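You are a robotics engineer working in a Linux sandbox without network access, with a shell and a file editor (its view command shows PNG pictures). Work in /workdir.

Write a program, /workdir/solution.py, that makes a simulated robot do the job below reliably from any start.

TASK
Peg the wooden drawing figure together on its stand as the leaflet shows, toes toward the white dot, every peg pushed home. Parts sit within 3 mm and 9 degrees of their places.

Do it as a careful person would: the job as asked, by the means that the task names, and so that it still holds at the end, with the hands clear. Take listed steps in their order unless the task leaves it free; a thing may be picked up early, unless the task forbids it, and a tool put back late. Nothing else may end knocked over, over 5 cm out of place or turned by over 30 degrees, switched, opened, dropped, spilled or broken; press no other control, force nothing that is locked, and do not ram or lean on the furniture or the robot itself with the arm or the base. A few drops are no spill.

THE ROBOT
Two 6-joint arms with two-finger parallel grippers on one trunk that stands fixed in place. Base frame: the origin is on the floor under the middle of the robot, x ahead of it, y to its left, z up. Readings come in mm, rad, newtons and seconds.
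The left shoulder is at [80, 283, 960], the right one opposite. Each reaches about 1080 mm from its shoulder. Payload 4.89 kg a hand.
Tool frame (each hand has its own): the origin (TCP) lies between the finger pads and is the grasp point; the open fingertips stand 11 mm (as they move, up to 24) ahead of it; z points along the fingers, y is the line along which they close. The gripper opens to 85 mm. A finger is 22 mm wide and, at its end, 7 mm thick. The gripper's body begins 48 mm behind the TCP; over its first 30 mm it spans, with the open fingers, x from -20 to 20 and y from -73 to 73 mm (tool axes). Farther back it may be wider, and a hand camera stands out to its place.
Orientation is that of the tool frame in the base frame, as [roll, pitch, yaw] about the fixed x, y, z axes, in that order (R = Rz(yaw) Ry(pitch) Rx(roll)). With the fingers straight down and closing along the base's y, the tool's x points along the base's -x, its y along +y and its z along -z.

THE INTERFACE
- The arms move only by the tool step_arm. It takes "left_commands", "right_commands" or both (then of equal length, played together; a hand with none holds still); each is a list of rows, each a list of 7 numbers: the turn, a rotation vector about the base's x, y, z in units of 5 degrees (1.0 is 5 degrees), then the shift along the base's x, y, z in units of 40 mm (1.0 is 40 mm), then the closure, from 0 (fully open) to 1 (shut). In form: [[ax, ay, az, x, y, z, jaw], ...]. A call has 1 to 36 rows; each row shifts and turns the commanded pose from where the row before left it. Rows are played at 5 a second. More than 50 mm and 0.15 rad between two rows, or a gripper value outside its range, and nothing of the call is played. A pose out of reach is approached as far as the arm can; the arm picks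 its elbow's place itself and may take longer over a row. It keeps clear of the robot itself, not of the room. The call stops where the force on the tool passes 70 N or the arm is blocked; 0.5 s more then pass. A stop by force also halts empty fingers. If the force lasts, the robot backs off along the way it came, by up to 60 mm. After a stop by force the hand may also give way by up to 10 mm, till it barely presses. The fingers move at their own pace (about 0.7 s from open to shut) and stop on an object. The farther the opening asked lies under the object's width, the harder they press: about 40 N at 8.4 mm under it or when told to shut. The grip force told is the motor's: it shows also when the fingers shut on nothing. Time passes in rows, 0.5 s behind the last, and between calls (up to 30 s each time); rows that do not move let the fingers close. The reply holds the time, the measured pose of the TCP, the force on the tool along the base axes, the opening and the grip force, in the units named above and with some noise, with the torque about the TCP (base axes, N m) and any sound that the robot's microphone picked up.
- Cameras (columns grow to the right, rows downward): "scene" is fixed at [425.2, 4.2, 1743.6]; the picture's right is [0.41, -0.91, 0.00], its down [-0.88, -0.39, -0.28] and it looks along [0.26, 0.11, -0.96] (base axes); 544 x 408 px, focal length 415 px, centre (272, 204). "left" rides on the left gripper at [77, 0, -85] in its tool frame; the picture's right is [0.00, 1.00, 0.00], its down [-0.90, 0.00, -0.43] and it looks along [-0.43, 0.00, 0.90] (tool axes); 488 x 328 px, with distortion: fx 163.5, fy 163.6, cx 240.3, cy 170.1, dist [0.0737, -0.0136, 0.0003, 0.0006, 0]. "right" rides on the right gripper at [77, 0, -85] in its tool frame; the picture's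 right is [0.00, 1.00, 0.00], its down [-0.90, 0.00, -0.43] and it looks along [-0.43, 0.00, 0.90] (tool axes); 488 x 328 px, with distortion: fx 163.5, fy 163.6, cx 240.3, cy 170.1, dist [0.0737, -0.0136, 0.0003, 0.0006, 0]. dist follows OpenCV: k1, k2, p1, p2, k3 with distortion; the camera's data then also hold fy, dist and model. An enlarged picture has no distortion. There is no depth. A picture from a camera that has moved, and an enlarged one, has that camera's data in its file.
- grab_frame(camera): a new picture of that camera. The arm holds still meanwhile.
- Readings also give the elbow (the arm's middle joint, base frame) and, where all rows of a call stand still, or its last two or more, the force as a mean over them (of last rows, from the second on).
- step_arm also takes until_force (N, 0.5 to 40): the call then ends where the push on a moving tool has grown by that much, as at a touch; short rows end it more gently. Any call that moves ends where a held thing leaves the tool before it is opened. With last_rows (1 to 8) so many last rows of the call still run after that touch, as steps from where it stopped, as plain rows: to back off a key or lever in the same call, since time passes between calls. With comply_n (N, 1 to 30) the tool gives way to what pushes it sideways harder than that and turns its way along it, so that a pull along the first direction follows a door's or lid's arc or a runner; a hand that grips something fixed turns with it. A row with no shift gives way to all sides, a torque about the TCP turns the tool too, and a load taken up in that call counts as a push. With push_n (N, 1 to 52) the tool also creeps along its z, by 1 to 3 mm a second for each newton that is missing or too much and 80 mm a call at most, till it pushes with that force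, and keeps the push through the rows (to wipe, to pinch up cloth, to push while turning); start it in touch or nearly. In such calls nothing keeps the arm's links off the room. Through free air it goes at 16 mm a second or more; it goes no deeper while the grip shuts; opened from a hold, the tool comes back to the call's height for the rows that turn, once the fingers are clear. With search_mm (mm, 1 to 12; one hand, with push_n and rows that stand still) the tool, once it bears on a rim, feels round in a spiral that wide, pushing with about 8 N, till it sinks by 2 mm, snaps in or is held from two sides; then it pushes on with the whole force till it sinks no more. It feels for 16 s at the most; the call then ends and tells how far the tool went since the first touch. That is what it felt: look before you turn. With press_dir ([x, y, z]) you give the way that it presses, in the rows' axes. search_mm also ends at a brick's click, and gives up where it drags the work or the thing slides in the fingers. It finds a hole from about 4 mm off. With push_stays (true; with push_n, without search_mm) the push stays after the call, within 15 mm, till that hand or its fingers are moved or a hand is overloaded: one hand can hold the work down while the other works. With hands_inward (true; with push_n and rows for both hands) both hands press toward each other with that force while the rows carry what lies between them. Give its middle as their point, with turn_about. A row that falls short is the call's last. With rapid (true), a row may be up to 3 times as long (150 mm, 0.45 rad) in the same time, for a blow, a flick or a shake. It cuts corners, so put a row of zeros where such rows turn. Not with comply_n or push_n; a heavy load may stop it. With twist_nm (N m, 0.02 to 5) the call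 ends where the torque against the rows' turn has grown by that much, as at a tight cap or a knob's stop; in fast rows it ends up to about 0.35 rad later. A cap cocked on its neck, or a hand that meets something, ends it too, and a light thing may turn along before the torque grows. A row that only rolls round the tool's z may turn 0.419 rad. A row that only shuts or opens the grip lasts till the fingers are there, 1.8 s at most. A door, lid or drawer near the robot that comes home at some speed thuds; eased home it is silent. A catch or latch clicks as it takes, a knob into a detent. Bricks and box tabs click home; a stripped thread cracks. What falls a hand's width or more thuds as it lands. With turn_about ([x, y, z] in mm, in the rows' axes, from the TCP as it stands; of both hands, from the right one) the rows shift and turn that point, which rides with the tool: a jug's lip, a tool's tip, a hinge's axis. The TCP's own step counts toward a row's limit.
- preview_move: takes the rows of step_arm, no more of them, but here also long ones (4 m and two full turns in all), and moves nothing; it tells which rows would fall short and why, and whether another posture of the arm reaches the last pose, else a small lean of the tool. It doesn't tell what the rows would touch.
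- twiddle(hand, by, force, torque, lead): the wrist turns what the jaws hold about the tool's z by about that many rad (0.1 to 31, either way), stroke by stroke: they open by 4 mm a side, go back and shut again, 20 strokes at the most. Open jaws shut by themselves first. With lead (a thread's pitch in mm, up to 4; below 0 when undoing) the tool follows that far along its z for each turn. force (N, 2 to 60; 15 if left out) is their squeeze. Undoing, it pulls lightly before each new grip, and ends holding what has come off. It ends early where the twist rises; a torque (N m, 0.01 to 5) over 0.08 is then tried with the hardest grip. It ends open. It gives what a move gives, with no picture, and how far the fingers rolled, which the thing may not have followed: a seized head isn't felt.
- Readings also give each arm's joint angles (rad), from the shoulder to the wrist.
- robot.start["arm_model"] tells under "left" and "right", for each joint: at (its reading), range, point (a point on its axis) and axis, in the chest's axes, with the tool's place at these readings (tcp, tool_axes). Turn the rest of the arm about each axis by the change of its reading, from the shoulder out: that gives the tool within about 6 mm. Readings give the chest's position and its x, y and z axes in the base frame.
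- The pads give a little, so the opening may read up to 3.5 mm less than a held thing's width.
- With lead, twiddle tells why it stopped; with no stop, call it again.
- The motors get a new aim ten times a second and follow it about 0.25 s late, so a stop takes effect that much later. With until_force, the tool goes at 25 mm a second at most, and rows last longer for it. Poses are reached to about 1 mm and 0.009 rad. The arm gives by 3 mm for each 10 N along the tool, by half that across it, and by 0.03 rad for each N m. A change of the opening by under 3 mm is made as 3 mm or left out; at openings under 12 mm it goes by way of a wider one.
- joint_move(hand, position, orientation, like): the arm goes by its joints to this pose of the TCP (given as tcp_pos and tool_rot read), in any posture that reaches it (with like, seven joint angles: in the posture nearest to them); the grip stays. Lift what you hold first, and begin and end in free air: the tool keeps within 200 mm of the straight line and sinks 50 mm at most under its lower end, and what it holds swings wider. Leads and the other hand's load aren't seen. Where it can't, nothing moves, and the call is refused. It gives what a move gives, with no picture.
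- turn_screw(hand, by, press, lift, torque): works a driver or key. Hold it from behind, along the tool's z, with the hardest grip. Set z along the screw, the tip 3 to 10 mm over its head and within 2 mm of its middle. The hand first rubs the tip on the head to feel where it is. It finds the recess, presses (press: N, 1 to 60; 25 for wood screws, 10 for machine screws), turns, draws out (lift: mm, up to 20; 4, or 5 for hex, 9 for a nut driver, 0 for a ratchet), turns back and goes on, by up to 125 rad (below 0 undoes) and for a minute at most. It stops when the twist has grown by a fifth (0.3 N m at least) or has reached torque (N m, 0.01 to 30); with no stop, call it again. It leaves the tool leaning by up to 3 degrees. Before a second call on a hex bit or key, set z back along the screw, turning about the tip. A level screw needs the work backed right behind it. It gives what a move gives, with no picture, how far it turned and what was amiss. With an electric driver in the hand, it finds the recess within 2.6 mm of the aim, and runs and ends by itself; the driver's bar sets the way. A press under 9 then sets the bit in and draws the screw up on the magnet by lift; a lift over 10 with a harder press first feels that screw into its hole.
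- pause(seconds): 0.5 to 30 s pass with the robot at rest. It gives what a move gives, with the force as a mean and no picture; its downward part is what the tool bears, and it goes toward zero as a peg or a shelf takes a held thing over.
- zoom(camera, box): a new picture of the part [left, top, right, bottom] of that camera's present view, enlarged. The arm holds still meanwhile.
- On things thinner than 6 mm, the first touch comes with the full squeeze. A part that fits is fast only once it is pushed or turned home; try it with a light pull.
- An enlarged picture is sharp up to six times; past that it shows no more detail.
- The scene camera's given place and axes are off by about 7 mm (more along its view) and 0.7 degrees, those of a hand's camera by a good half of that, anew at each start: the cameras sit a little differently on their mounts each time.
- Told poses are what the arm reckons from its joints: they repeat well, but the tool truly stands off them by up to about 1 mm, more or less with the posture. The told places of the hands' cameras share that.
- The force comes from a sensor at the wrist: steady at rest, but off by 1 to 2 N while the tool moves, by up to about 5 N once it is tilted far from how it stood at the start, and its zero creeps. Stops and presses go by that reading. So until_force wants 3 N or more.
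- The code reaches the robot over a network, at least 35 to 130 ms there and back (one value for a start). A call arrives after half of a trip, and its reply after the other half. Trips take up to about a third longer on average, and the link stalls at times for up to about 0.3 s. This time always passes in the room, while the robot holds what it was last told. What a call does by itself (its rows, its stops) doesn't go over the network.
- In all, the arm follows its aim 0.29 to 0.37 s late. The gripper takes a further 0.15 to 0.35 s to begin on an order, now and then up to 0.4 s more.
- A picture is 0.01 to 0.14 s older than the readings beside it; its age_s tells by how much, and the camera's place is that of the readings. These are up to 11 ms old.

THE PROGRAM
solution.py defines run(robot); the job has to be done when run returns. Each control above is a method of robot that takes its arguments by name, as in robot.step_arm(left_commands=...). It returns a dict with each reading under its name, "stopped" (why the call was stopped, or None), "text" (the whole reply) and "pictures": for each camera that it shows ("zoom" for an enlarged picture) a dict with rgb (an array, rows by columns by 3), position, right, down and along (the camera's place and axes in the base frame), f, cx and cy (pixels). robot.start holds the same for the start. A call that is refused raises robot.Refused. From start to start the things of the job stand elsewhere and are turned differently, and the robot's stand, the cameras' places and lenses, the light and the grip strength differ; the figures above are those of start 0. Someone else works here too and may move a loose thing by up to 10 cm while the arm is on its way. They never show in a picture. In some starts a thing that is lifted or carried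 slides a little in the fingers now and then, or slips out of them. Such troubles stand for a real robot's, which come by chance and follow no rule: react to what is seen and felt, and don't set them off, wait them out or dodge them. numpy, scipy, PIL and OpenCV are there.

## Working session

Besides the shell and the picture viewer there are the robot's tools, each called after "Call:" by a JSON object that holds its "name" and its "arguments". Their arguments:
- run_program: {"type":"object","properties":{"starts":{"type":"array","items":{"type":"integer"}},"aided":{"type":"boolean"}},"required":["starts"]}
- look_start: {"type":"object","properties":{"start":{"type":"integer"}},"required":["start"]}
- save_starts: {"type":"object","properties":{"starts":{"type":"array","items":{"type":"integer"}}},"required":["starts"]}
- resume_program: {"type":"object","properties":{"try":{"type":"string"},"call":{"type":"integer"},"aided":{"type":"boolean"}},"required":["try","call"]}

Start 0 reads:
time: 0.0
left_tcp_pos: [591.6, 362.6, 991.7]
left_tool_rot: [-3.142, 0.0, -3.142]
left_force: [0.0, 0.0, 0.0]
left_wrist_torque: [0.0, 0.0, 0.0]
left_finger_gap: 85.3
left_finger_force: 0.0
left_joint angles: [-0.145, 0.129, 0.0, 1.829, 1.957, 1.571, -0.145]
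left_elbow: [114.9, 421.1, 1381.0]
right_tcp_pos: [533.0, -173.5, 1084.0]
right_tool_rot: [-3.141, 0.0, 3.142]
right_force: [0.0, 0.0, 0.0]
right_wrist_torque: [0.0, 0.0, 0.0]
right_finger_gap: 85.3
right_finger_force: 0.1
right_joint angles: [0.227, 0.068, 0.0, 1.651, 1.719, 1.571, 0.227]
right_elbow: [86.0, -407.1, 1383.8]
chest position: [-0.0, 0.1, 960.0]
chest axes: [[1.0, 0.0, 0.0], [0.0, 1.0, 0.0], [0.0, 0.0, 1.0]]
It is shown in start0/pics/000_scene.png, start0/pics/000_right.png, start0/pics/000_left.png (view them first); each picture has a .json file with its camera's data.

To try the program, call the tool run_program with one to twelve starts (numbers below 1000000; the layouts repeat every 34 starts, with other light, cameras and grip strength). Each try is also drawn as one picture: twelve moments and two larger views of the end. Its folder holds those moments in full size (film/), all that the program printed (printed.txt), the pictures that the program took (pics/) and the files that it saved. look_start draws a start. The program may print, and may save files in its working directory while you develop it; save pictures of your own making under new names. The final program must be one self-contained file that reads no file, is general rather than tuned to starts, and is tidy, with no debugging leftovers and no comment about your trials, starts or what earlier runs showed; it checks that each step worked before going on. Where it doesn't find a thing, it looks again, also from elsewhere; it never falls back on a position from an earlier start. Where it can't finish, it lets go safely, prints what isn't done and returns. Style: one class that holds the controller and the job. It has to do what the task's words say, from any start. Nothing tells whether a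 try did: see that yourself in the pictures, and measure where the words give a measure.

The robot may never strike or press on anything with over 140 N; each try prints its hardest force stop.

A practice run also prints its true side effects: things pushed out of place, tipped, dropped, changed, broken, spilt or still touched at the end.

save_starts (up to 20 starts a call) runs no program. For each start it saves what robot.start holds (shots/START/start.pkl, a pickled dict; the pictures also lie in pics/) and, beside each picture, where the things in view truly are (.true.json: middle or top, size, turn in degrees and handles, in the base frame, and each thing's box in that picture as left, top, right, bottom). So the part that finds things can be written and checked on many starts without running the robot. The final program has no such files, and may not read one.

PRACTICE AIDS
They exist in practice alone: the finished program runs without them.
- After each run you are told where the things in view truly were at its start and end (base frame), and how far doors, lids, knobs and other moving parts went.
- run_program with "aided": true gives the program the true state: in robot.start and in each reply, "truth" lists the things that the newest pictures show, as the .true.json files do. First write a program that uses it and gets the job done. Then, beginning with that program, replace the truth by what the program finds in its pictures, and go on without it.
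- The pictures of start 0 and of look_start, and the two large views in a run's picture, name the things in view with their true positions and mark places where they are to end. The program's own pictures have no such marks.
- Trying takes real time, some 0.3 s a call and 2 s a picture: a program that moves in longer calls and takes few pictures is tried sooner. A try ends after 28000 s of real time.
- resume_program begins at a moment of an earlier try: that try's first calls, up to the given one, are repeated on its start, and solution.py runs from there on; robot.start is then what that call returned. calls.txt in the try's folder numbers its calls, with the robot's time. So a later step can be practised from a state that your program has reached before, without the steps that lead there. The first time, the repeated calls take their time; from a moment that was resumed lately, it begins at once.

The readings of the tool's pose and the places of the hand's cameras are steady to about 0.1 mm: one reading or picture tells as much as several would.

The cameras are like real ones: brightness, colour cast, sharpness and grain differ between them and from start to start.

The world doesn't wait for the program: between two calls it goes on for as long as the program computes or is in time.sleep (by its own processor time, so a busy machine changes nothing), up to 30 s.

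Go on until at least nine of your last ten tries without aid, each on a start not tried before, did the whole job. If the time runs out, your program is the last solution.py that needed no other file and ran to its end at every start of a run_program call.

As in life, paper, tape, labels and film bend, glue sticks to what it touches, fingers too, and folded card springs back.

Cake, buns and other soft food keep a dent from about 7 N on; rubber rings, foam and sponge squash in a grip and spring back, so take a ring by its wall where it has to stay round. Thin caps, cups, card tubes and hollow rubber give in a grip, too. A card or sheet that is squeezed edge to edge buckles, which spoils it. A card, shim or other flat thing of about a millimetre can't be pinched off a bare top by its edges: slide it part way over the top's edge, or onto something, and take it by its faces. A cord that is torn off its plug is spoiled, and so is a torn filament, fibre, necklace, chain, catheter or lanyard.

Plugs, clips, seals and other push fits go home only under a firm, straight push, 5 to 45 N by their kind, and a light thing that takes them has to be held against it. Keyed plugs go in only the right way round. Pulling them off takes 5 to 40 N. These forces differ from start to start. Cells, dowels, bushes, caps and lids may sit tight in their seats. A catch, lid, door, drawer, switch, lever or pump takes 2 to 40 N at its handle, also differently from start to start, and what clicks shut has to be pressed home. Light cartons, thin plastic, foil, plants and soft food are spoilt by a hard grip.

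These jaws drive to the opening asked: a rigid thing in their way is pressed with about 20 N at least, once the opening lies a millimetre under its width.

```bash
cd /workdir; ls -laR . | head -50; cat start0/pics/*.json; nproc; python3 -V
```

```text
.:
total 16
drwxr-xr-x  4 agent agent 4096 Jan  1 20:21 .
drwxr-xr-x 22 root  root  4096 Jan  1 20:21 ..
drwxr-xr-x  2 agent agent 4096 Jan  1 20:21 pics
drwxr-xr-x  3 agent agent 4096 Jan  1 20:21 start0

./pics:
total 8
drwxr-xr-x 2 agent agent 4096 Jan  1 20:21 .
drwxr-xr-x 4 agent agent 4096 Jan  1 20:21 ..

./start0:
total 12
drwxr-xr-x 3 agent agent 4096 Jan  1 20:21 .
drwxr-xr-x 4 agent agent 4096 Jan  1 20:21 ..
drwxr-xr-x 2 agent agent 4096 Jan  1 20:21 pics

./start0/pics:
total 968
drwxr-xr-x 2 agent agent   4096 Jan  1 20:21 .
drwxr-xr-x 3 agent agent   4096 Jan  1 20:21 ..
-rw-r--r-- 1 agent agent    270 Jan  1  1970 000_left.json
-rw-r--r-- 1 agent agent 276369 Jan  1  1970 000_left.png
-rw-r--r-- 1 agent agent    269 Jan  1  1970 000_right.json
-rw-r--r-- 1 agent agent 281934 Jan  1  1970 000_right.png
-rw-r--r-- 1 agent agent    194 Jan  1  1970 000_scene.json
-rw-r--r-- 1 agent agent 407252 Jan  1  1970 000_scene.png
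{"position": [515.7, 362.7, 1076.6], "right": [-0.0012, 1.0, 0.0029], "down": [0.902, -0.0002, 0.4316], "along": [0.4316, 0.0031, -0.902], "f": 163.5, "cx": 240.3, "cy": 170.1, "fy": 163.6, "dist": [0.0737, -0.0136, 0.0003, 0.0006, 0], "model": "radial", "age_s": 0.034}{"position": [457.0, -173.2, 1168.8], "right": [-0.0012, 1.0, 0.0025], "down": [0.9021, 0.0, 0.4315], "along": [0.4315, 0.0029, -0.9021], "f": 163.5, "cx": 240.3, "cy": 170.1, "fy": 163.6, "dist": [0.0737, -0.0136, 0.0003, 0.0006, 0], "model": "radial", "age_s": 0.034}{"position": [425.2, 4.2, 1743.6], "right": [0.4065, -0.9136, 0.0], "down": [-0.8772, -0.3903, -0.2796], "along": [0.2554, 0.1137, -0.9601], "f": 414.8, "cx": 272.0, "cy": 204.0, "age_s": 0.075}2
Python 3.13.15
```

View /workdir/start0/pics/000_scene.png

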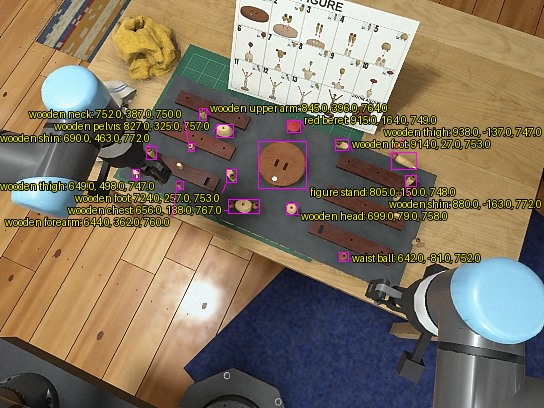

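View /workdir/start0/pics/000_right.png

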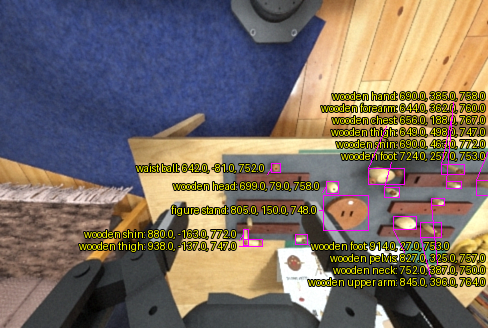

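View /workdir/start0/pics/000_left.png

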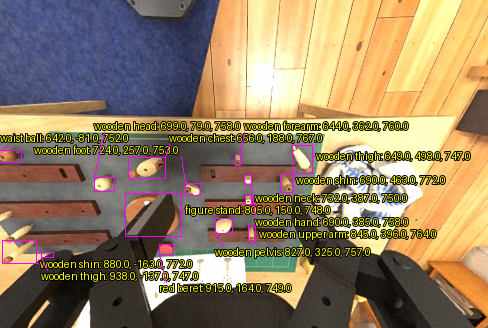

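Call:
{"name": "save_starts", "arguments": {"starts": [0,1,2,3,4,5,6,7,8,9,10,11,12,13,14,15,16,17,18,19]}}

```text
shots/0: start.pkl, pics/000_scene.true.json, pics/000_right.true.json, pics/000_left.true.json
shots/1: start.pkl, pics/000_scene.true.json, pics/000_right.true.json, pics/000_left.true.json
shots/2: start.pkl, pics/000_scene.true.json, pics/000_right.true.json, pics/000_left.true.json
shots/3: start.pkl, pics/000_scene.true.json, pics/000_right.true.json, pics/000_left.true.json
shots/4: start.pkl, pics/000_scene.true.json, pics/000_right.true.json, pics/000_left.true.json
shots/5: start.pkl, pics/000_scene.true.json, pics/000_right.true.json, pics/000_left.true.json
shots/6: start.pkl, pics/000_scene.true.json, pics/000_right.true.json, pics/000_left.true.json
shots/7: start.pkl, pics/000_scene.true.json, pics/000_right.true.json, pics/000_left.true.json
shots/8: start.pkl, pics/000_scene.true.json, pics/000_right.true.json, pics/000_left.true.json
shots/9: start.pkl, pics/000_scene.true.json, pics/000_right.true.json, pics/000_left.true.json
shots/10: start.pkl, pics/000_scene.true.json, pics/000_right.true.json, pics/000_left.true.json
shots/11: start.pkl, pics/000_scene.true.json, pics/000_right.true.json, pics/000_left.true.json
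shots/12: start.pkl, pics/000_scene.true.json, pics/000_right.true.json, pics/000_left.true.json
shots/13: start.pkl, pics/000_scene.true.json, pics/000_right.true.json, pics/000_left.true.json
shots/14: start.pkl, pics/000_scene.true.json, pics/000_right.true.json, pics/000_left.true.json
shots/15: start.pkl, pics/000_scene.true.json, pics/000_right.true.json, pics/000_left.true.json
shots/16: start.pkl, pics/000_scene.true.json, pics/000_right.true.json, pics/000_left.true.json
shots/17: start.pkl, pics/000_scene.true.json, pics/000_right.true.json, pics/000_left.true.json
shots/18: start.pkl, pics/000_scene.true.json, pics/000_right.true.json, pics/000_left.true.json
shots/19: start.pkl, pics/000_scene.true.json, pics/000_right.true.json, pics/000_left.true.json
```

Call:
{"name": "look_start", "arguments": {"start": 1}}

```text
time: 0.0
left_tcp_pos: [536.7, 162.0, 1009.8]
left_tool_rot: [-3.142, 0.0, -3.141]
left_force: [0.0, 0.0, 0.0]
left_wrist_torque: [0.0, 0.0, 0.0]
left_finger_gap: 85.3
left_finger_force: 0.0
left_joint angles: [0.246, 0.131, 0.0, 1.777, 1.906, 1.571, 0.246]
left_elbow: [112.1, 399.9, 1381.1]
right_tcp_pos: [686.2, -389.1, 1035.6]
right_tool_rot: [-3.14, 0.0, 3.142]
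right_force: [0.0, 0.0, 0.0]
right_wrist_torque: [0.0, 0.0, 0.0]
right_finger_gap: 85.3
right_finger_force: 0.0
right_joint angles: [-0.166, 0.311, 0.0, 1.484, 1.796, 1.573, -0.164]
right_elbow: [189.1, -435.1, 1365.2]
chest position: [0.2, 0.1, 959.9]
chest axes: [[1.0, -0.0004, 0.0], [0.0004, 1.0, 0.0], [0.0, 0.0, 1.0]]
pictures: runs/002_start1/pics/000_scene.png, runs/002_start1/pics/000_right.png, runs/002_start1/pics/000_left.png
```

```bash
cd /workdir; cat shots/0/pics/000_scene.true.json; echo; cat shots/1/pics/000_scene.true.json; echo; python3 -c "
import pickle
d=pickle.load(open('shots/0/start.pkl','rb'))
for k,v in d.items():
    if k=='pictures':
        for c,p in v.items(): print(c,{a:(b if a!='rgb' else b.shape) for a,b in p.items()})
    else: print(k,v)
"; pip list 2>/dev/null
```

```text
{"time_s": 0.0, "things": [{"name": "figure stand", "centre": [805.0, 150.0, 748.0], "size": [124.0, 124.0, 20.0], "yaw": -90.0, "tilt": 0, "foot_top_z": [738.0, 758.0], "box": [258, 141, 306, 188]}, {"name": "wooden foot", "centre": [724.0, 257.0, 753.0], "size": [18.0, 34.0, 30.0], "yaw": 148.0, "tilt": 0, "foot_top_z": [738.0, 768.0], "box": [226, 169, 236, 182]}, {"name": "wooden shin", "centre": [690.0, 463.0, 772.0], "size": [16.0, 15.0, 65.0], "yaw": -90.0, "tilt": 0, "foot_top_z": [740.0, 805.0], "box": [146, 146, 156, 159]}, {"name": "wooden thigh", "centre": [649.0, 498.0, 747.0], "size": [21.0, 20.0, 70.0], "yaw": 127.0, "tilt": 86, "foot_top_z": [735.0, 760.0], "box": [132, 169, 139, 179]}, {"name": "wooden foot", "centre": [914.0, 27.0, 753.0], "size": [18.0, 34.0, 30.0], "yaw": 2.0, "tilt": 0, "foot_top_z": [738.0, 768.0], "box": [335, 139, 348, 150]}, {"name": "wooden shin", "centre": [880.0, -163.0, 772.0], "size": [16.0, 15.0, 65.0], "yaw": -90.0,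 "tilt": 0, "foot_top_z": [740.0, 805.0], "box": [405, 175, 416, 186]}, {"name": "wooden thigh", "centre": [938.0, -137.0, 747.0], "size": [21.0, 20.0, 70.0], "yaw": 171.0, "tilt": 86, "foot_top_z": [735.0, 760.0], "box": [391, 152, 416, 169]}, {"name": "wooden pelvis", "centre": [827.0, 325.0, 757.0], "size": [45.0, 29.0, 38.0], "yaw": 108.0, "tilt": 0, "foot_top_z": [738.0, 776.0], "box": [216, 124, 233, 137]}, {"name": "waist ball", "centre": [642.0, -81.0, 752.0], "size": [22.0, 21.0, 28.0], "yaw": 54.0, "tilt": 0, "foot_top_z": [738.0, 766.0], "box": [339, 252, 348, 261]}, {"name": "wooden chest", "centre": [656.0, 188.0, 767.0], "size": [79.0, 29.0, 58.0], "yaw": -69.0, "tilt": 0, "foot_top_z": [738.0, 796.0], "box": [228, 199, 259, 213]}, {"name": "wooden neck", "centre": [752.0, 387.0, 750.0], "size": [15.0, 15.0, 24.0], "yaw": 74.0, "tilt": 0, "foot_top_z": [738.0, 762.0], "box": [188, 143, 194, 151]}, {"name": "wooden head", "centre": [699.0, 79.0, 758.0], "size": [26.0, 26.0, 40.0], "yaw": -80.0, "tilt": 0, "foot_top_z": [738.0, 778.0], "box": [286, 203, 297, 214]}, {"name": "red beret", "centre": [915.0, 164.0, 749.0], "size": [35.0, 34.0, 22.0], "yaw": -22.0, "tilt": 0, "foot_top_z": [738.0, 760.0], "box": [287, 120, 300, 132]}, {"name": "wooden upper arm", "centre": [845.0, 396.0, 764.0], "size": [15.0, 14.0, 53.0], "yaw": 169.0, "tilt": 0, "foot_top_z": [738.0, 791.0], "box": [199, 108, 206, 120]}, {"name": "wooden forearm", "centre": [644.0, 362.0, 760.0], "size": [12.0, 12.0, 44.0], "yaw": -178.0, "tilt": 0, "foot_top_z": [738.0, 782.0], "box": [176, 181, 183, 189]}, {"name": "wooden hand", "centre": [690.0, 385.0, 758.0], "size": [15.0, 8.0, 36.0], "yaw": -90.0, "tilt": 0, "foot_top_z": [740.0, 776.0]}]}
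{"time_s": 0.0, "things": [{"name": "figure stand", "centre": [689.0, 54.0, 748.0], "size": [124.0, 124.0, 20.0], "yaw": 131.0, "tilt": 0, "foot_top_z": [738.0, 758.0], "box": [224, 237, 279, 293]}, {"name": "wooden foot", "centre": [738.0, 262.0, 753.0], "size": [18.0, 34.0, 30.0], "yaw": -171.0, "tilt": 0, "foot_top_z": [738.0, 768.0], "box": [152, 285, 167, 298]}, {"name": "wooden shin", "centre": [690.0, 363.0, 772.0], "size": [16.0, 15.0, 65.0], "yaw": -90.0, "tilt": 0, "foot_top_z": [740.0, 805.0], "box": [117, 332, 131, 340]}, {"name": "wooden thigh", "centre": [630.0, 386.0, 747.0], "size": [21.0, 20.0, 70.0], "yaw": 177.0, "tilt": 86, "foot_top_z": [735.0, 760.0], "box": [114, 357, 147, 377]}, {"name": "wooden foot", "centre": [611.0, -172.0, 753.0], "size": [18.0, 34.0, 30.0], "yaw": -17.0, "tilt": 0, "foot_top_z": [738.0, 768.0], "box": [347, 239, 362, 249]}, {"name": "wooden shin", "centre": [879.0, -263.0, 772.0], "size": [16.0, 15.0, 65.0], "yaw": -90.0, "tilt": 0, "foot_top_z": [740.0, 805.0], "box": [325, 119, 333, 133]}, {"name": "wooden thigh", "centre": [750.0, -377.0, 739.0], "size": [21.0, 20.0, 70.0], "yaw": 44.0, "tilt": 86, "foot_top_z": [722.0, 756.0], "box": [389, 140, 402, 167]}, {"name": "wooden pelvis", "centre": [823.0, 155.0, 757.0], "size": [45.0, 29.0, 38.0], "yaw": -136.0, "tilt": 0, "foot_top_z": [738.0, 776.0], "box": [175, 229, 194, 242]}, {"name": "waist ball", "centre": [913.0, -300.0, 752.0], "size": [22.0, 21.0, 28.0], "yaw": -115.0, "tilt": 0, "foot_top_z": [738.0, 766.0], "box": [328, 107, 338, 117]}, {"name": "wooden chest", "centre": [879.0, -107.0, 769.0], "size": [79.0, 29.0, 58.0], "yaw": -90.0, "tilt": 0, "foot_top_z": [740.0, 798.0], "box": [257, 146, 286, 166]}, {"name": "wooden neck", "centre": [897.0, 125.0, 750.0], "size":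 [15.0, 15.0, 24.0], "yaw": -40.0, "tilt": 0, "foot_top_z": [738.0, 762.0], "box": [178, 199, 185, 206]}, {"name": "wooden head", "centre": [883.0, 19.0, 758.0], "size": [26.0, 26.0, 40.0], "yaw": 3.0, "tilt": 0, "foot_top_z": [738.0, 778.0], "box": [218, 178, 229, 189]}, {"name": "red beret", "centre": [829.0, 279.0, 749.0], "size": [35.0, 34.0, 22.0], "yaw": -165.0, "tilt": 0, "foot_top_z": [738.0, 760.0], "box": [127, 253, 143, 268]}, {"name": "wooden upper arm", "centre": [674.0, 166.0, 764.0], "size": [15.0, 14.0, 53.0], "yaw": 134.0, "tilt": 0, "foot_top_z": [738.0, 791.0], "box": [206, 292, 214, 299]}, {"name": "wooden forearm", "centre": [614.0, 348.0, 760.0], "size": [12.0, 12.0, 44.0], "yaw": -71.0, "tilt": 0, "foot_top_z": [738.0, 782.0], "box": [143, 361, 152, 368]}, {"name": "wooden hand", "centre": [690.0, 285.0, 758.0], "size": [15.0, 8.0, 36.0], "yaw": -90.0, "tilt": 0, "foot_top_z": [740.0, 776.0], "box": [155, 314, 163, 320]}]}
stopped None
text time: 0.0
left_tcp_pos: [591.6, 362.6, 991.7]
left_tool_rot: [-3.142, 0.0, -3.142]
left_force: [0.0, 0.0, 0.0]
left_wrist_torque: [0.0, 0.0, 0.0]
left_finger_gap: 85.3
left_finger_force: 0.0
left_joint angles: [-0.145, 0.129, 0.0, 1.829, 1.957, 1.571, -0.145]
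left_elbow: [114.9, 421.1, 1381.0]
right_tcp_pos: [533.0, -173.5, 1084.0]
right_tool_rot: [-3.141, 0.0, 3.142]
right_force: [0.0, 0.0, 0.0]
right_wrist_torque: [0.0, 0.0, 0.0]
right_finger_gap: 85.3
right_finger_force: 0.1
right_joint angles: [0.227, 0.068, 0.0, 1.651, 1.719, 1.571, 0.227]
right_elbow: [86.0, -407.1, 1383.8]
chest position: [-0.0, 0.1, 960.0]
chest axes: [[1.0, 0.0, 0.0], [0.0, 1.0, 0.0], [0.0, 0.0, 1.0]]
time 0.0
left_tcp_pos [591.6, 362.6, 991.7]
left_tool_rot [-3.142, 0.0, -3.142]
left_force [0.0, 0.0, 0.0]
left_wrist_torque [0.0, 0.0, 0.0]
left_finger_gap 85.3
left_finger_force 0.0
left_joint angles [-0.145, 0.129, 0.0, 1.829, 1.957, 1.571, -0.145]
left_elbow [114.9, 421.1, 1381.0]
right_tcp_pos [533.0, -173.5, 1084.0]
right_tool_rot [-3.141, 0.0, 3.142]
right_force [0.0, 0.0, 0.0]
right_wrist_torque [0.0, 0.0, 0.0]
right_finger_gap 85.3
right_finger_force 0.1
right_joint angles [0.227, 0.068, 0.0, 1.651, 1.719, 1.571, 0.227]
right_elbow [86.0, -407.1, 1383.8]
chest position [-0.0, 0.1, 960.0]
chest axes [[1.0, 0.0, 0.0], [0.0, 1.0, 0.0], [0.0, 0.0, 1.0]]
scene {'position': array([ 425.2,    4.2, 1743.6]), 'right': array([ 0.4065, -0.9136,  0.    ]), 'down': array([-0.8772, -0.3903, -0.2796]), 'along': array([ 0.2554,  0.1137, -0.9601]), 'f': 414.8, 'cx': 272.0, 'cy': 204.0, 'age_s': 0.075, 'rgb': (408, 544, 3)}
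right {'position': array([ 457. , -173.2, 1168.8]), 'right': array([-0.0012,  1.    ,  0.0025]), 'down': array([0.9021, 0.    , 0.4315]), 'along': array([ 0.4315,  0.0029, -0.9021]), 'f': 163.5, 'cx': 240.3, 'cy': 170.1, 'fy': 163.6, 'dist': array([ 0.0737, -0.0136,  0.0003,  0.0006,  0.    ]), 'model': 'radial', 'age_s': 0.034, 'rgb': (328, 488, 3)}
left {'position': array([ 515.7,  362.7, 1076.6]), 'right': array([-0.0012,  1.    ,  0.0029]), 'down': array([ 9.020e-01, -2.000e-04,  4.316e-01]), 'along': array([ 0.4316,  0.0031, -0.902 ]), 'f': 163.5, 'cx': 240.3, 'cy': 170.1, 'fy': 163.6, 'dist': array([ 0.0737, -0.0136,  0.0003,  0.0006,  0.    ]), 'model': 'radial', 'age_s': 0.034, 'rgb': (328, 488, 3)}
arm_model {'left': {'at': [-0.14556, 0.12846, 0.0, 1.82841, 1.95704, 1.5708, -0.14556], 'range': [[-2.96706, 2.96706], [-1.65806, 1.95477], [0.0, 0.0], [0.03491, 2.86234], [-1.15192, 4.76475], [-2.96706, 2.96706], [-3.05433, 3.05433]], 'point': [[60.0, 420.0, 0.0], [80.0, 283.5, 0.0], [80.0, 283.5, 0.0], [114.9, 421.0, 421.5], [474.2, 473.7, 273.9], [492.6, 348.0, 273.9], [591.6, 362.5, 173.9]], 'axis': [[0.0, 0.0, -1.0], [-0.1451, 0.9894, 0.0], [0.0, 0.0, 0.0], [-0.1451, 0.9894, 0.0], [0.1451, -0.9894, 0.0], [0.9894, 0.1451, 0.0002], [-0.0002, -0.0001, 1.0]], 'slides': [False, False, False, False, False, False, False], 'tcp': [591.6, 362.6, 31.8], 'tool_axes': [[-1.0, -0.0001, -0.0002], [-0.0001, 1.0, 0.0001], [0.0002, 0.0001, -1.0]]}, 'right': {'at': [0.22654, 0.06772, 0.0, 1.65178, 1.71915, 1.5708, 0.22654], 'range': [[-2.96706, 2.96706], [-1.65806, 1.95477], [0.0, 0.0], [0.03491, 2.86234], [-1.15192, 4.76475], [-2.96706, 2.96706], [-3.05433, 3.05433]], 'point': [[60.0, -420.0, 0.0], [29.0, -285.5, 0.0], [29.0, -285.5, 0.0], [86.4, -406.7, 424.0], [464.2, -319.6, 366.0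], [435.7, -195.9, 366.0], [533.1, -173.4, 265.9]], 'axis': [[0.0, 0.0, 1.0], [-0.2247, 0.9744, 0.0], [0.0, 0.0, 0.0], [-0.2247, 0.9744, 0.0], [0.2247, -0.9744, 0.0], [-0.9744, -0.2247, 0.0003], [-0.0003, -0.0001, -1.0]], 'slides': [False, False, False, False, False, False, False], 'tcp': [533.0, -173.4, 123.9], 'tool_axes': [[-1.0, -0.0001, 0.0003], [-0.0001, 1.0, -0.0001], [-0.0003, -0.0001, -1.0]]}}
```

View /workdir/runs/002_start1/pics/000_scene.png

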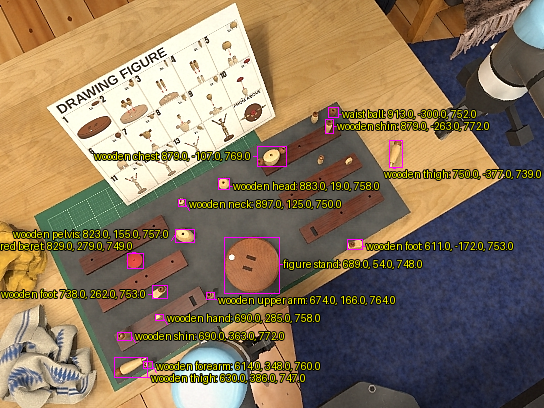

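```bash
cd /workdir; cat > solution.py <<'EOF'
import numpy as np
from PIL import Image
def run(robot):
    n=0
    for box in [[40,0,280,210],[50,70,140,160],[100,40,190,130],[150,20,240,110],[190,0,280,90],[70,130,160,220],[120,110,210,200],[190,70,280,160],
       [210,225,300,305],[100,290,190,380],[120,220,210,300],[170,140,300,240],[300,90,410,180],[290,180,400,270]]:
        r=robot.zoom(camera='scene',box=box)
        p=r['pictures']['zoom']
        print(box,{a:(b if a!='rgb' else b.shape) for a,b in p.items()}, r['time'])
    print(r['text'])
EOF
```

```text
(no output)
```

Call:
{"name": "run_program", "arguments": {"starts": [1]}}

```text
start 1: the program crashed; ended at 0 s after 1 calls; force stops 0; side effects: none; picture: runs/003_start1/film.png
truly, at the start (base frame, mm): figure stand middle [689.0, 54.0, 748.0], turned 131.0 degrees; wooden foot middle [738.0, 262.0, 753.0], turned -171.0 degrees; wooden shin middle [690.0, 363.0, 772.0], turned -90.0 degrees; wooden thigh middle [630.0, 386.0, 747.0], turned 177.0 degrees; wooden foot middle [611.0, -172.0, 753.0], turned -17.0 degrees; wooden shin middle [879.0, -263.0, 772.0], turned -90.0 degrees; wooden thigh middle [750.0, -377.0, 739.0], turned 44.0 degrees; wooden pelvis middle [823.0, 155.0, 757.0], turned -136.0 degrees; waist ball middle [913.0, -300.0, 752.0], turned -115.0 degrees; wooden chest middle [879.0, -107.0, 769.0], turned -90.0 degrees; wooden neck middle [897.0, 125.0, 750.0], turned -40.0 degrees; wooden head middle [883.0, 19.0, 758.0], turned 3.0 degrees; red beret middle [829.0, 279.0, 749.0], turned -165.0 degrees; wooden upper arm middle [674.0, 166.0, 764.0], turned 134.0 degrees; wooden forearm middle [614.0, 348.0, 760.0], turned -71.0 degrees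; wooden hand middle [690.0, 285.0, 758.0], turned -90.0 degrees
truly, at the end (base frame, mm): figure stand middle [689.0, 54.0, 748.0], turned 131.0 degrees; wooden foot middle [738.0, 262.0, 753.0], turned -171.0 degrees; wooden shin middle [690.0, 363.0, 772.0], turned -90.0 degrees; wooden thigh middle [630.0, 386.0, 747.0], turned 177.0 degrees; wooden foot middle [611.0, -172.0, 753.0], turned -17.0 degrees; wooden shin middle [879.0, -263.0, 772.0], turned -90.0 degrees; wooden thigh middle [750.0, -377.0, 739.0], turned 44.0 degrees; wooden pelvis middle [823.0, 155.0, 757.0], turned -136.0 degrees; waist ball middle [913.0, -300.0, 752.0], turned -115.0 degrees; wooden chest middle [879.0, -107.0, 769.0], turned -90.0 degrees; wooden neck middle [897.0, 125.0, 750.0], turned -40.0 degrees; wooden head middle [883.0, 19.0, 758.0], turned 3.0 degrees; red beret middle [829.0, 279.0, 749.0], turned -165.0 degrees; wooden upper arm middle [674.0, 166.0, 764.0], turned 134.0 degrees; wooden forearm middle [614.0, 348.0, 760.0], turned -71.0 degrees; wooden hand middle [690.0, 285.0, 758.0], turned -90.0 degrees
Traceback (most recent call last):
  File "solution.py", line 9, in run
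    print(box,{a:(b if a!='rgb' else b.shape) for a,b in p.items()}, r['time'])
                                                                     ~^^^^^^^^
KeyError: 'time'
```

Call:
{"name": "run_program", "arguments": {"starts": [1]}}

```text
start 1: the program ran to its end; ended at 2 s after 14 calls; force stops 0; side effects: none; picture: runs/004_start1/film.png
truly, at the start (base frame, mm): figure stand middle [689.0, 54.0, 748.0], turned 131.0 degrees; wooden foot middle [738.0, 262.0, 753.0], turned -171.0 degrees; wooden shin middle [690.0, 363.0, 772.0], turned -90.0 degrees; wooden thigh middle [630.0, 386.0, 747.0], turned 177.0 degrees; wooden foot middle [611.0, -172.0, 753.0], turned -17.0 degrees; wooden shin middle [879.0, -263.0, 772.0], turned -90.0 degrees; wooden thigh middle [750.0, -377.0, 739.0], turned 44.0 degrees; wooden pelvis middle [823.0, 155.0, 757.0], turned -136.0 degrees; waist ball middle [913.0, -300.0, 752.0], turned -115.0 degrees; wooden chest middle [879.0, -107.0, 769.0], turned -90.0 degrees; wooden neck middle [897.0, 125.0, 750.0], turned -40.0 degrees; wooden head middle [883.0, 19.0, 758.0], turned 3.0 degrees; red beret middle [829.0, 279.0, 749.0], turned -165.0 degrees; wooden upper arm middle [674.0, 166.0, 764.0], turned 134.0 degrees; wooden forearm middle [614.0, 348.0, 760.0], turned -71.0 degrees; wooden hand middle [690.0, 285.0, 758.0], turned -90.0 degrees
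truly, at the end (base frame, mm): figure stand middle [689.0, 54.0, 748.0], turned 131.0 degrees; wooden foot middle [738.0, 262.0, 753.0], turned -171.0 degrees; wooden shin middle [690.0, 363.0, 772.0], turned -90.0 degrees; wooden thigh middle [630.0, 386.0, 747.0], turned 177.0 degrees; wooden foot middle [611.0, -172.0, 753.0], turned -17.0 degrees; wooden shin middle [879.0, -263.0, 772.0], turned -90.0 degrees; wooden thigh middle [750.0, -377.0, 739.0], turned 44.0 degrees; wooden pelvis middle [823.0, 155.0, 757.0], turned -136.0 degrees; waist ball middle [913.0, -300.0, 752.0], turned -115.0 degrees; wooden chest middle [879.0, -107.0, 769.0], turned -90.0 degrees; wooden neck middle [897.0, 125.0, 750.0], turned -40.0 degrees; wooden head middle [883.0, 19.0, 758.0], turned 3.0 degrees; red beret middle [829.0, 279.0, 749.0], turned -165.0 degrees; wooden upper arm middle [674.0, 166.0, 764.0], turned 134.0 degrees; wooden forearm middle [614.0, 348.0, 760.0], turned -71.0 degrees; wooden hand middle [690.0, 285.0, 758.0], turned -90.0 degrees
.8]), 'right': array([-0.5048, -0.8632,  0.    ]), 'down': array([-0.838 ,  0.4901, -0.2401]), 'along': array([ 0.2073, -0.1212, -0.9707]), 'f': 2085.9, 'cx': 439.7, 'cy': 607.5, 'age_s': 0.065, 'rgb': (408, 544, 3)} ['stopped', 'text', '4.53 times; it has an f, cx and cy of its own', 'pictures']
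[210, 225, 300, 305] {'position': array([ 549.4,   77. , 1801.8]), 'right': array([-0.5048, -0.8632,  0.    ]), 'down': array([-0.838 ,  0.4901, -0.2401]), 'along': array([ 0.2073, -0.1212, -0.9707]), 'f': 2346.6, 'cx': 358.7, 'cy': -107.1, 'age_s': 0.062, 'rgb': (408, 544, 3)} ['stopped', 'text', '5.10 times; it has an f, cx and cy of its own', 'pictures']
[100, 290, 190, 380] {'position': array([ 549.4,   77. , 1801.8]), 'right': array([-0.5048, -0.8632,  0.    ]), 'down': array([-0.838 ,  0.4901, -0.2401]), 'along': array([ 0.2073, -0.1212, -0.9707]), 'f': 2085.9, 'cx': 847.7, 'cy': -389.9, 'age_s': 0.058, 'rgb': (408, 544, 3)} ['stopped', 'text', '4.53 times; it has an f, cx and cy of its own', 'pictures']
[120, 220, 210, 300] {'position': array([ 549.4,   77. , 1801.8]), 'right': array([-0.5048, -0.8632,  0.    ]), 'down': array([-0.838 ,  0.4901, -0.2401]), 'along': array([ 0.2073, -0.1212, -0.9707]), 'f': 2346.6, 'cx': 817.7, 'cy': -81.6, 'age_s': 0.121, 'rgb': (408, 544, 3)} ['stopped', 'text', '5.10 times; it has an f, cx and cy of its own', 'pictures']
[170, 140, 300, 240] {'position': array([ 549.4,   77. , 1801.8]), 'right': array([-0.5048, -0.8632,  0.    ]), 'down': array([-0.838 ,  0.4901, -0.2401]), 'along': array([ 0.2073, -0.1212, -0.9707]), 'f': 1877.3, 'cx': 423.0, 'cy': 261.1, 'age_s': 0.061, 'rgb': (408, 544, 3)} ['stopped', 'text', '4.08 times; it has an f, cx and cy of its own', 'pictures']
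[300, 90, 410, 180] {'position': array([ 549.4,   77. , 1801.8]), 'right': array([-0.5048, -0.8632,  0.    ]), 'down': array([-0.838 ,  0.4901, -0.2401]), 'along': array([ 0.2073, -0.1212, -0.9707]), 'f': 2085.9, 'cx': -104.3, 'cy': 516.8, 'age_s': 0.067, 'rgb': (408, 544, 3)} ['stopped', 'text', '4.53 times; it has an f, cx and cy of its own', 'pictures']
[290, 180, 400, 270] {'position': array([ 549.4,   77. , 1801.8]), 'right': array([-0.5048, -0.8632,  0.    ]), 'down': array([-0.838 ,  0.4901, -0.2401]), 'along': array([ 0.2073, -0.1212, -0.9707]), 'f': 2085.9, 'cx': -58.9, 'cy': 108.8, 'age_s': 0.074, 'rgb': (408, 544, 3)} ['stopped', 'text', '4.53 times; it has an f, cx and cy of its own', 'pictures']
4.53 times; it has an f, cx and cy of its own
```

```bash
cd /workdir; ls runs/004_start1 runs/004_start1/pics; python3 -c "
from PIL import Image
import glob
fs=sorted(glob.glob('runs/004_start1/pics/*zoom*.png'))
print(fs)
def mont(fs,out,cols=3):
    ims=[Image.open(f).convert('RGB') for f in fs]
    w,h=ims[0].size
    rows=(len(ims)+cols-1)//cols
    M=Image.new('RGB',(w*cols,h*rows))
    for i,im in enumerate(ims): M.paste(im,((i%cols)*w,(i//cols)*h))
    M.save(out)
mont(fs[:8],'pics/m1.png')
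mont(fs[8:],'pics/m2.png')
"
```

```text
runs/004_start1:
calls.txt
film
film.png
pics
printed.txt
solution.py

runs/004_start1/pics:
000_left.json
000_left.png
000_right.json
000_right.png
000_scene.json
000_scene.png
001_zoom.json
001_zoom.png
002_zoom.json
002_zoom.png
003_zoom.json
003_zoom.png
004_zoom.json
004_zoom.png
005_zoom.json
005_zoom.png
006_zoom.json
006_zoom.png
007_zoom.json
007_zoom.png
008_zoom.json
008_zoom.png
009_zoom.json
009_zoom.png
010_zoom.json
010_zoom.png
011_zoom.json
011_zoom.png
012_zoom.json
012_zoom.png
013_zoom.json
013_zoom.png
014_zoom.json
014_zoom.png
['runs/004_start1/pics/001_zoom.png', 'runs/004_start1/pics/002_zoom.png', 'runs/004_start1/pics/003_zoom.png', 'runs/004_start1/pics/004_zoom.png', 'runs/004_start1/pics/005_zoom.png', 'runs/004_start1/pics/006_zoom.png', 'runs/004_start1/pics/007_zoom.png', 'runs/004_start1/pics/008_zoom.png', 'runs/004_start1/pics/009_zoom.png', 'runs/004_start1/pics/010_zoom.png', 'runs/004_start1/pics/011_zoom.png', 'runs/004_start1/pics/012_zoom.png', 'runs/004_start1/pics/013_zoom.png', 'runs/004_start1/pics/014_zoom.png']
```

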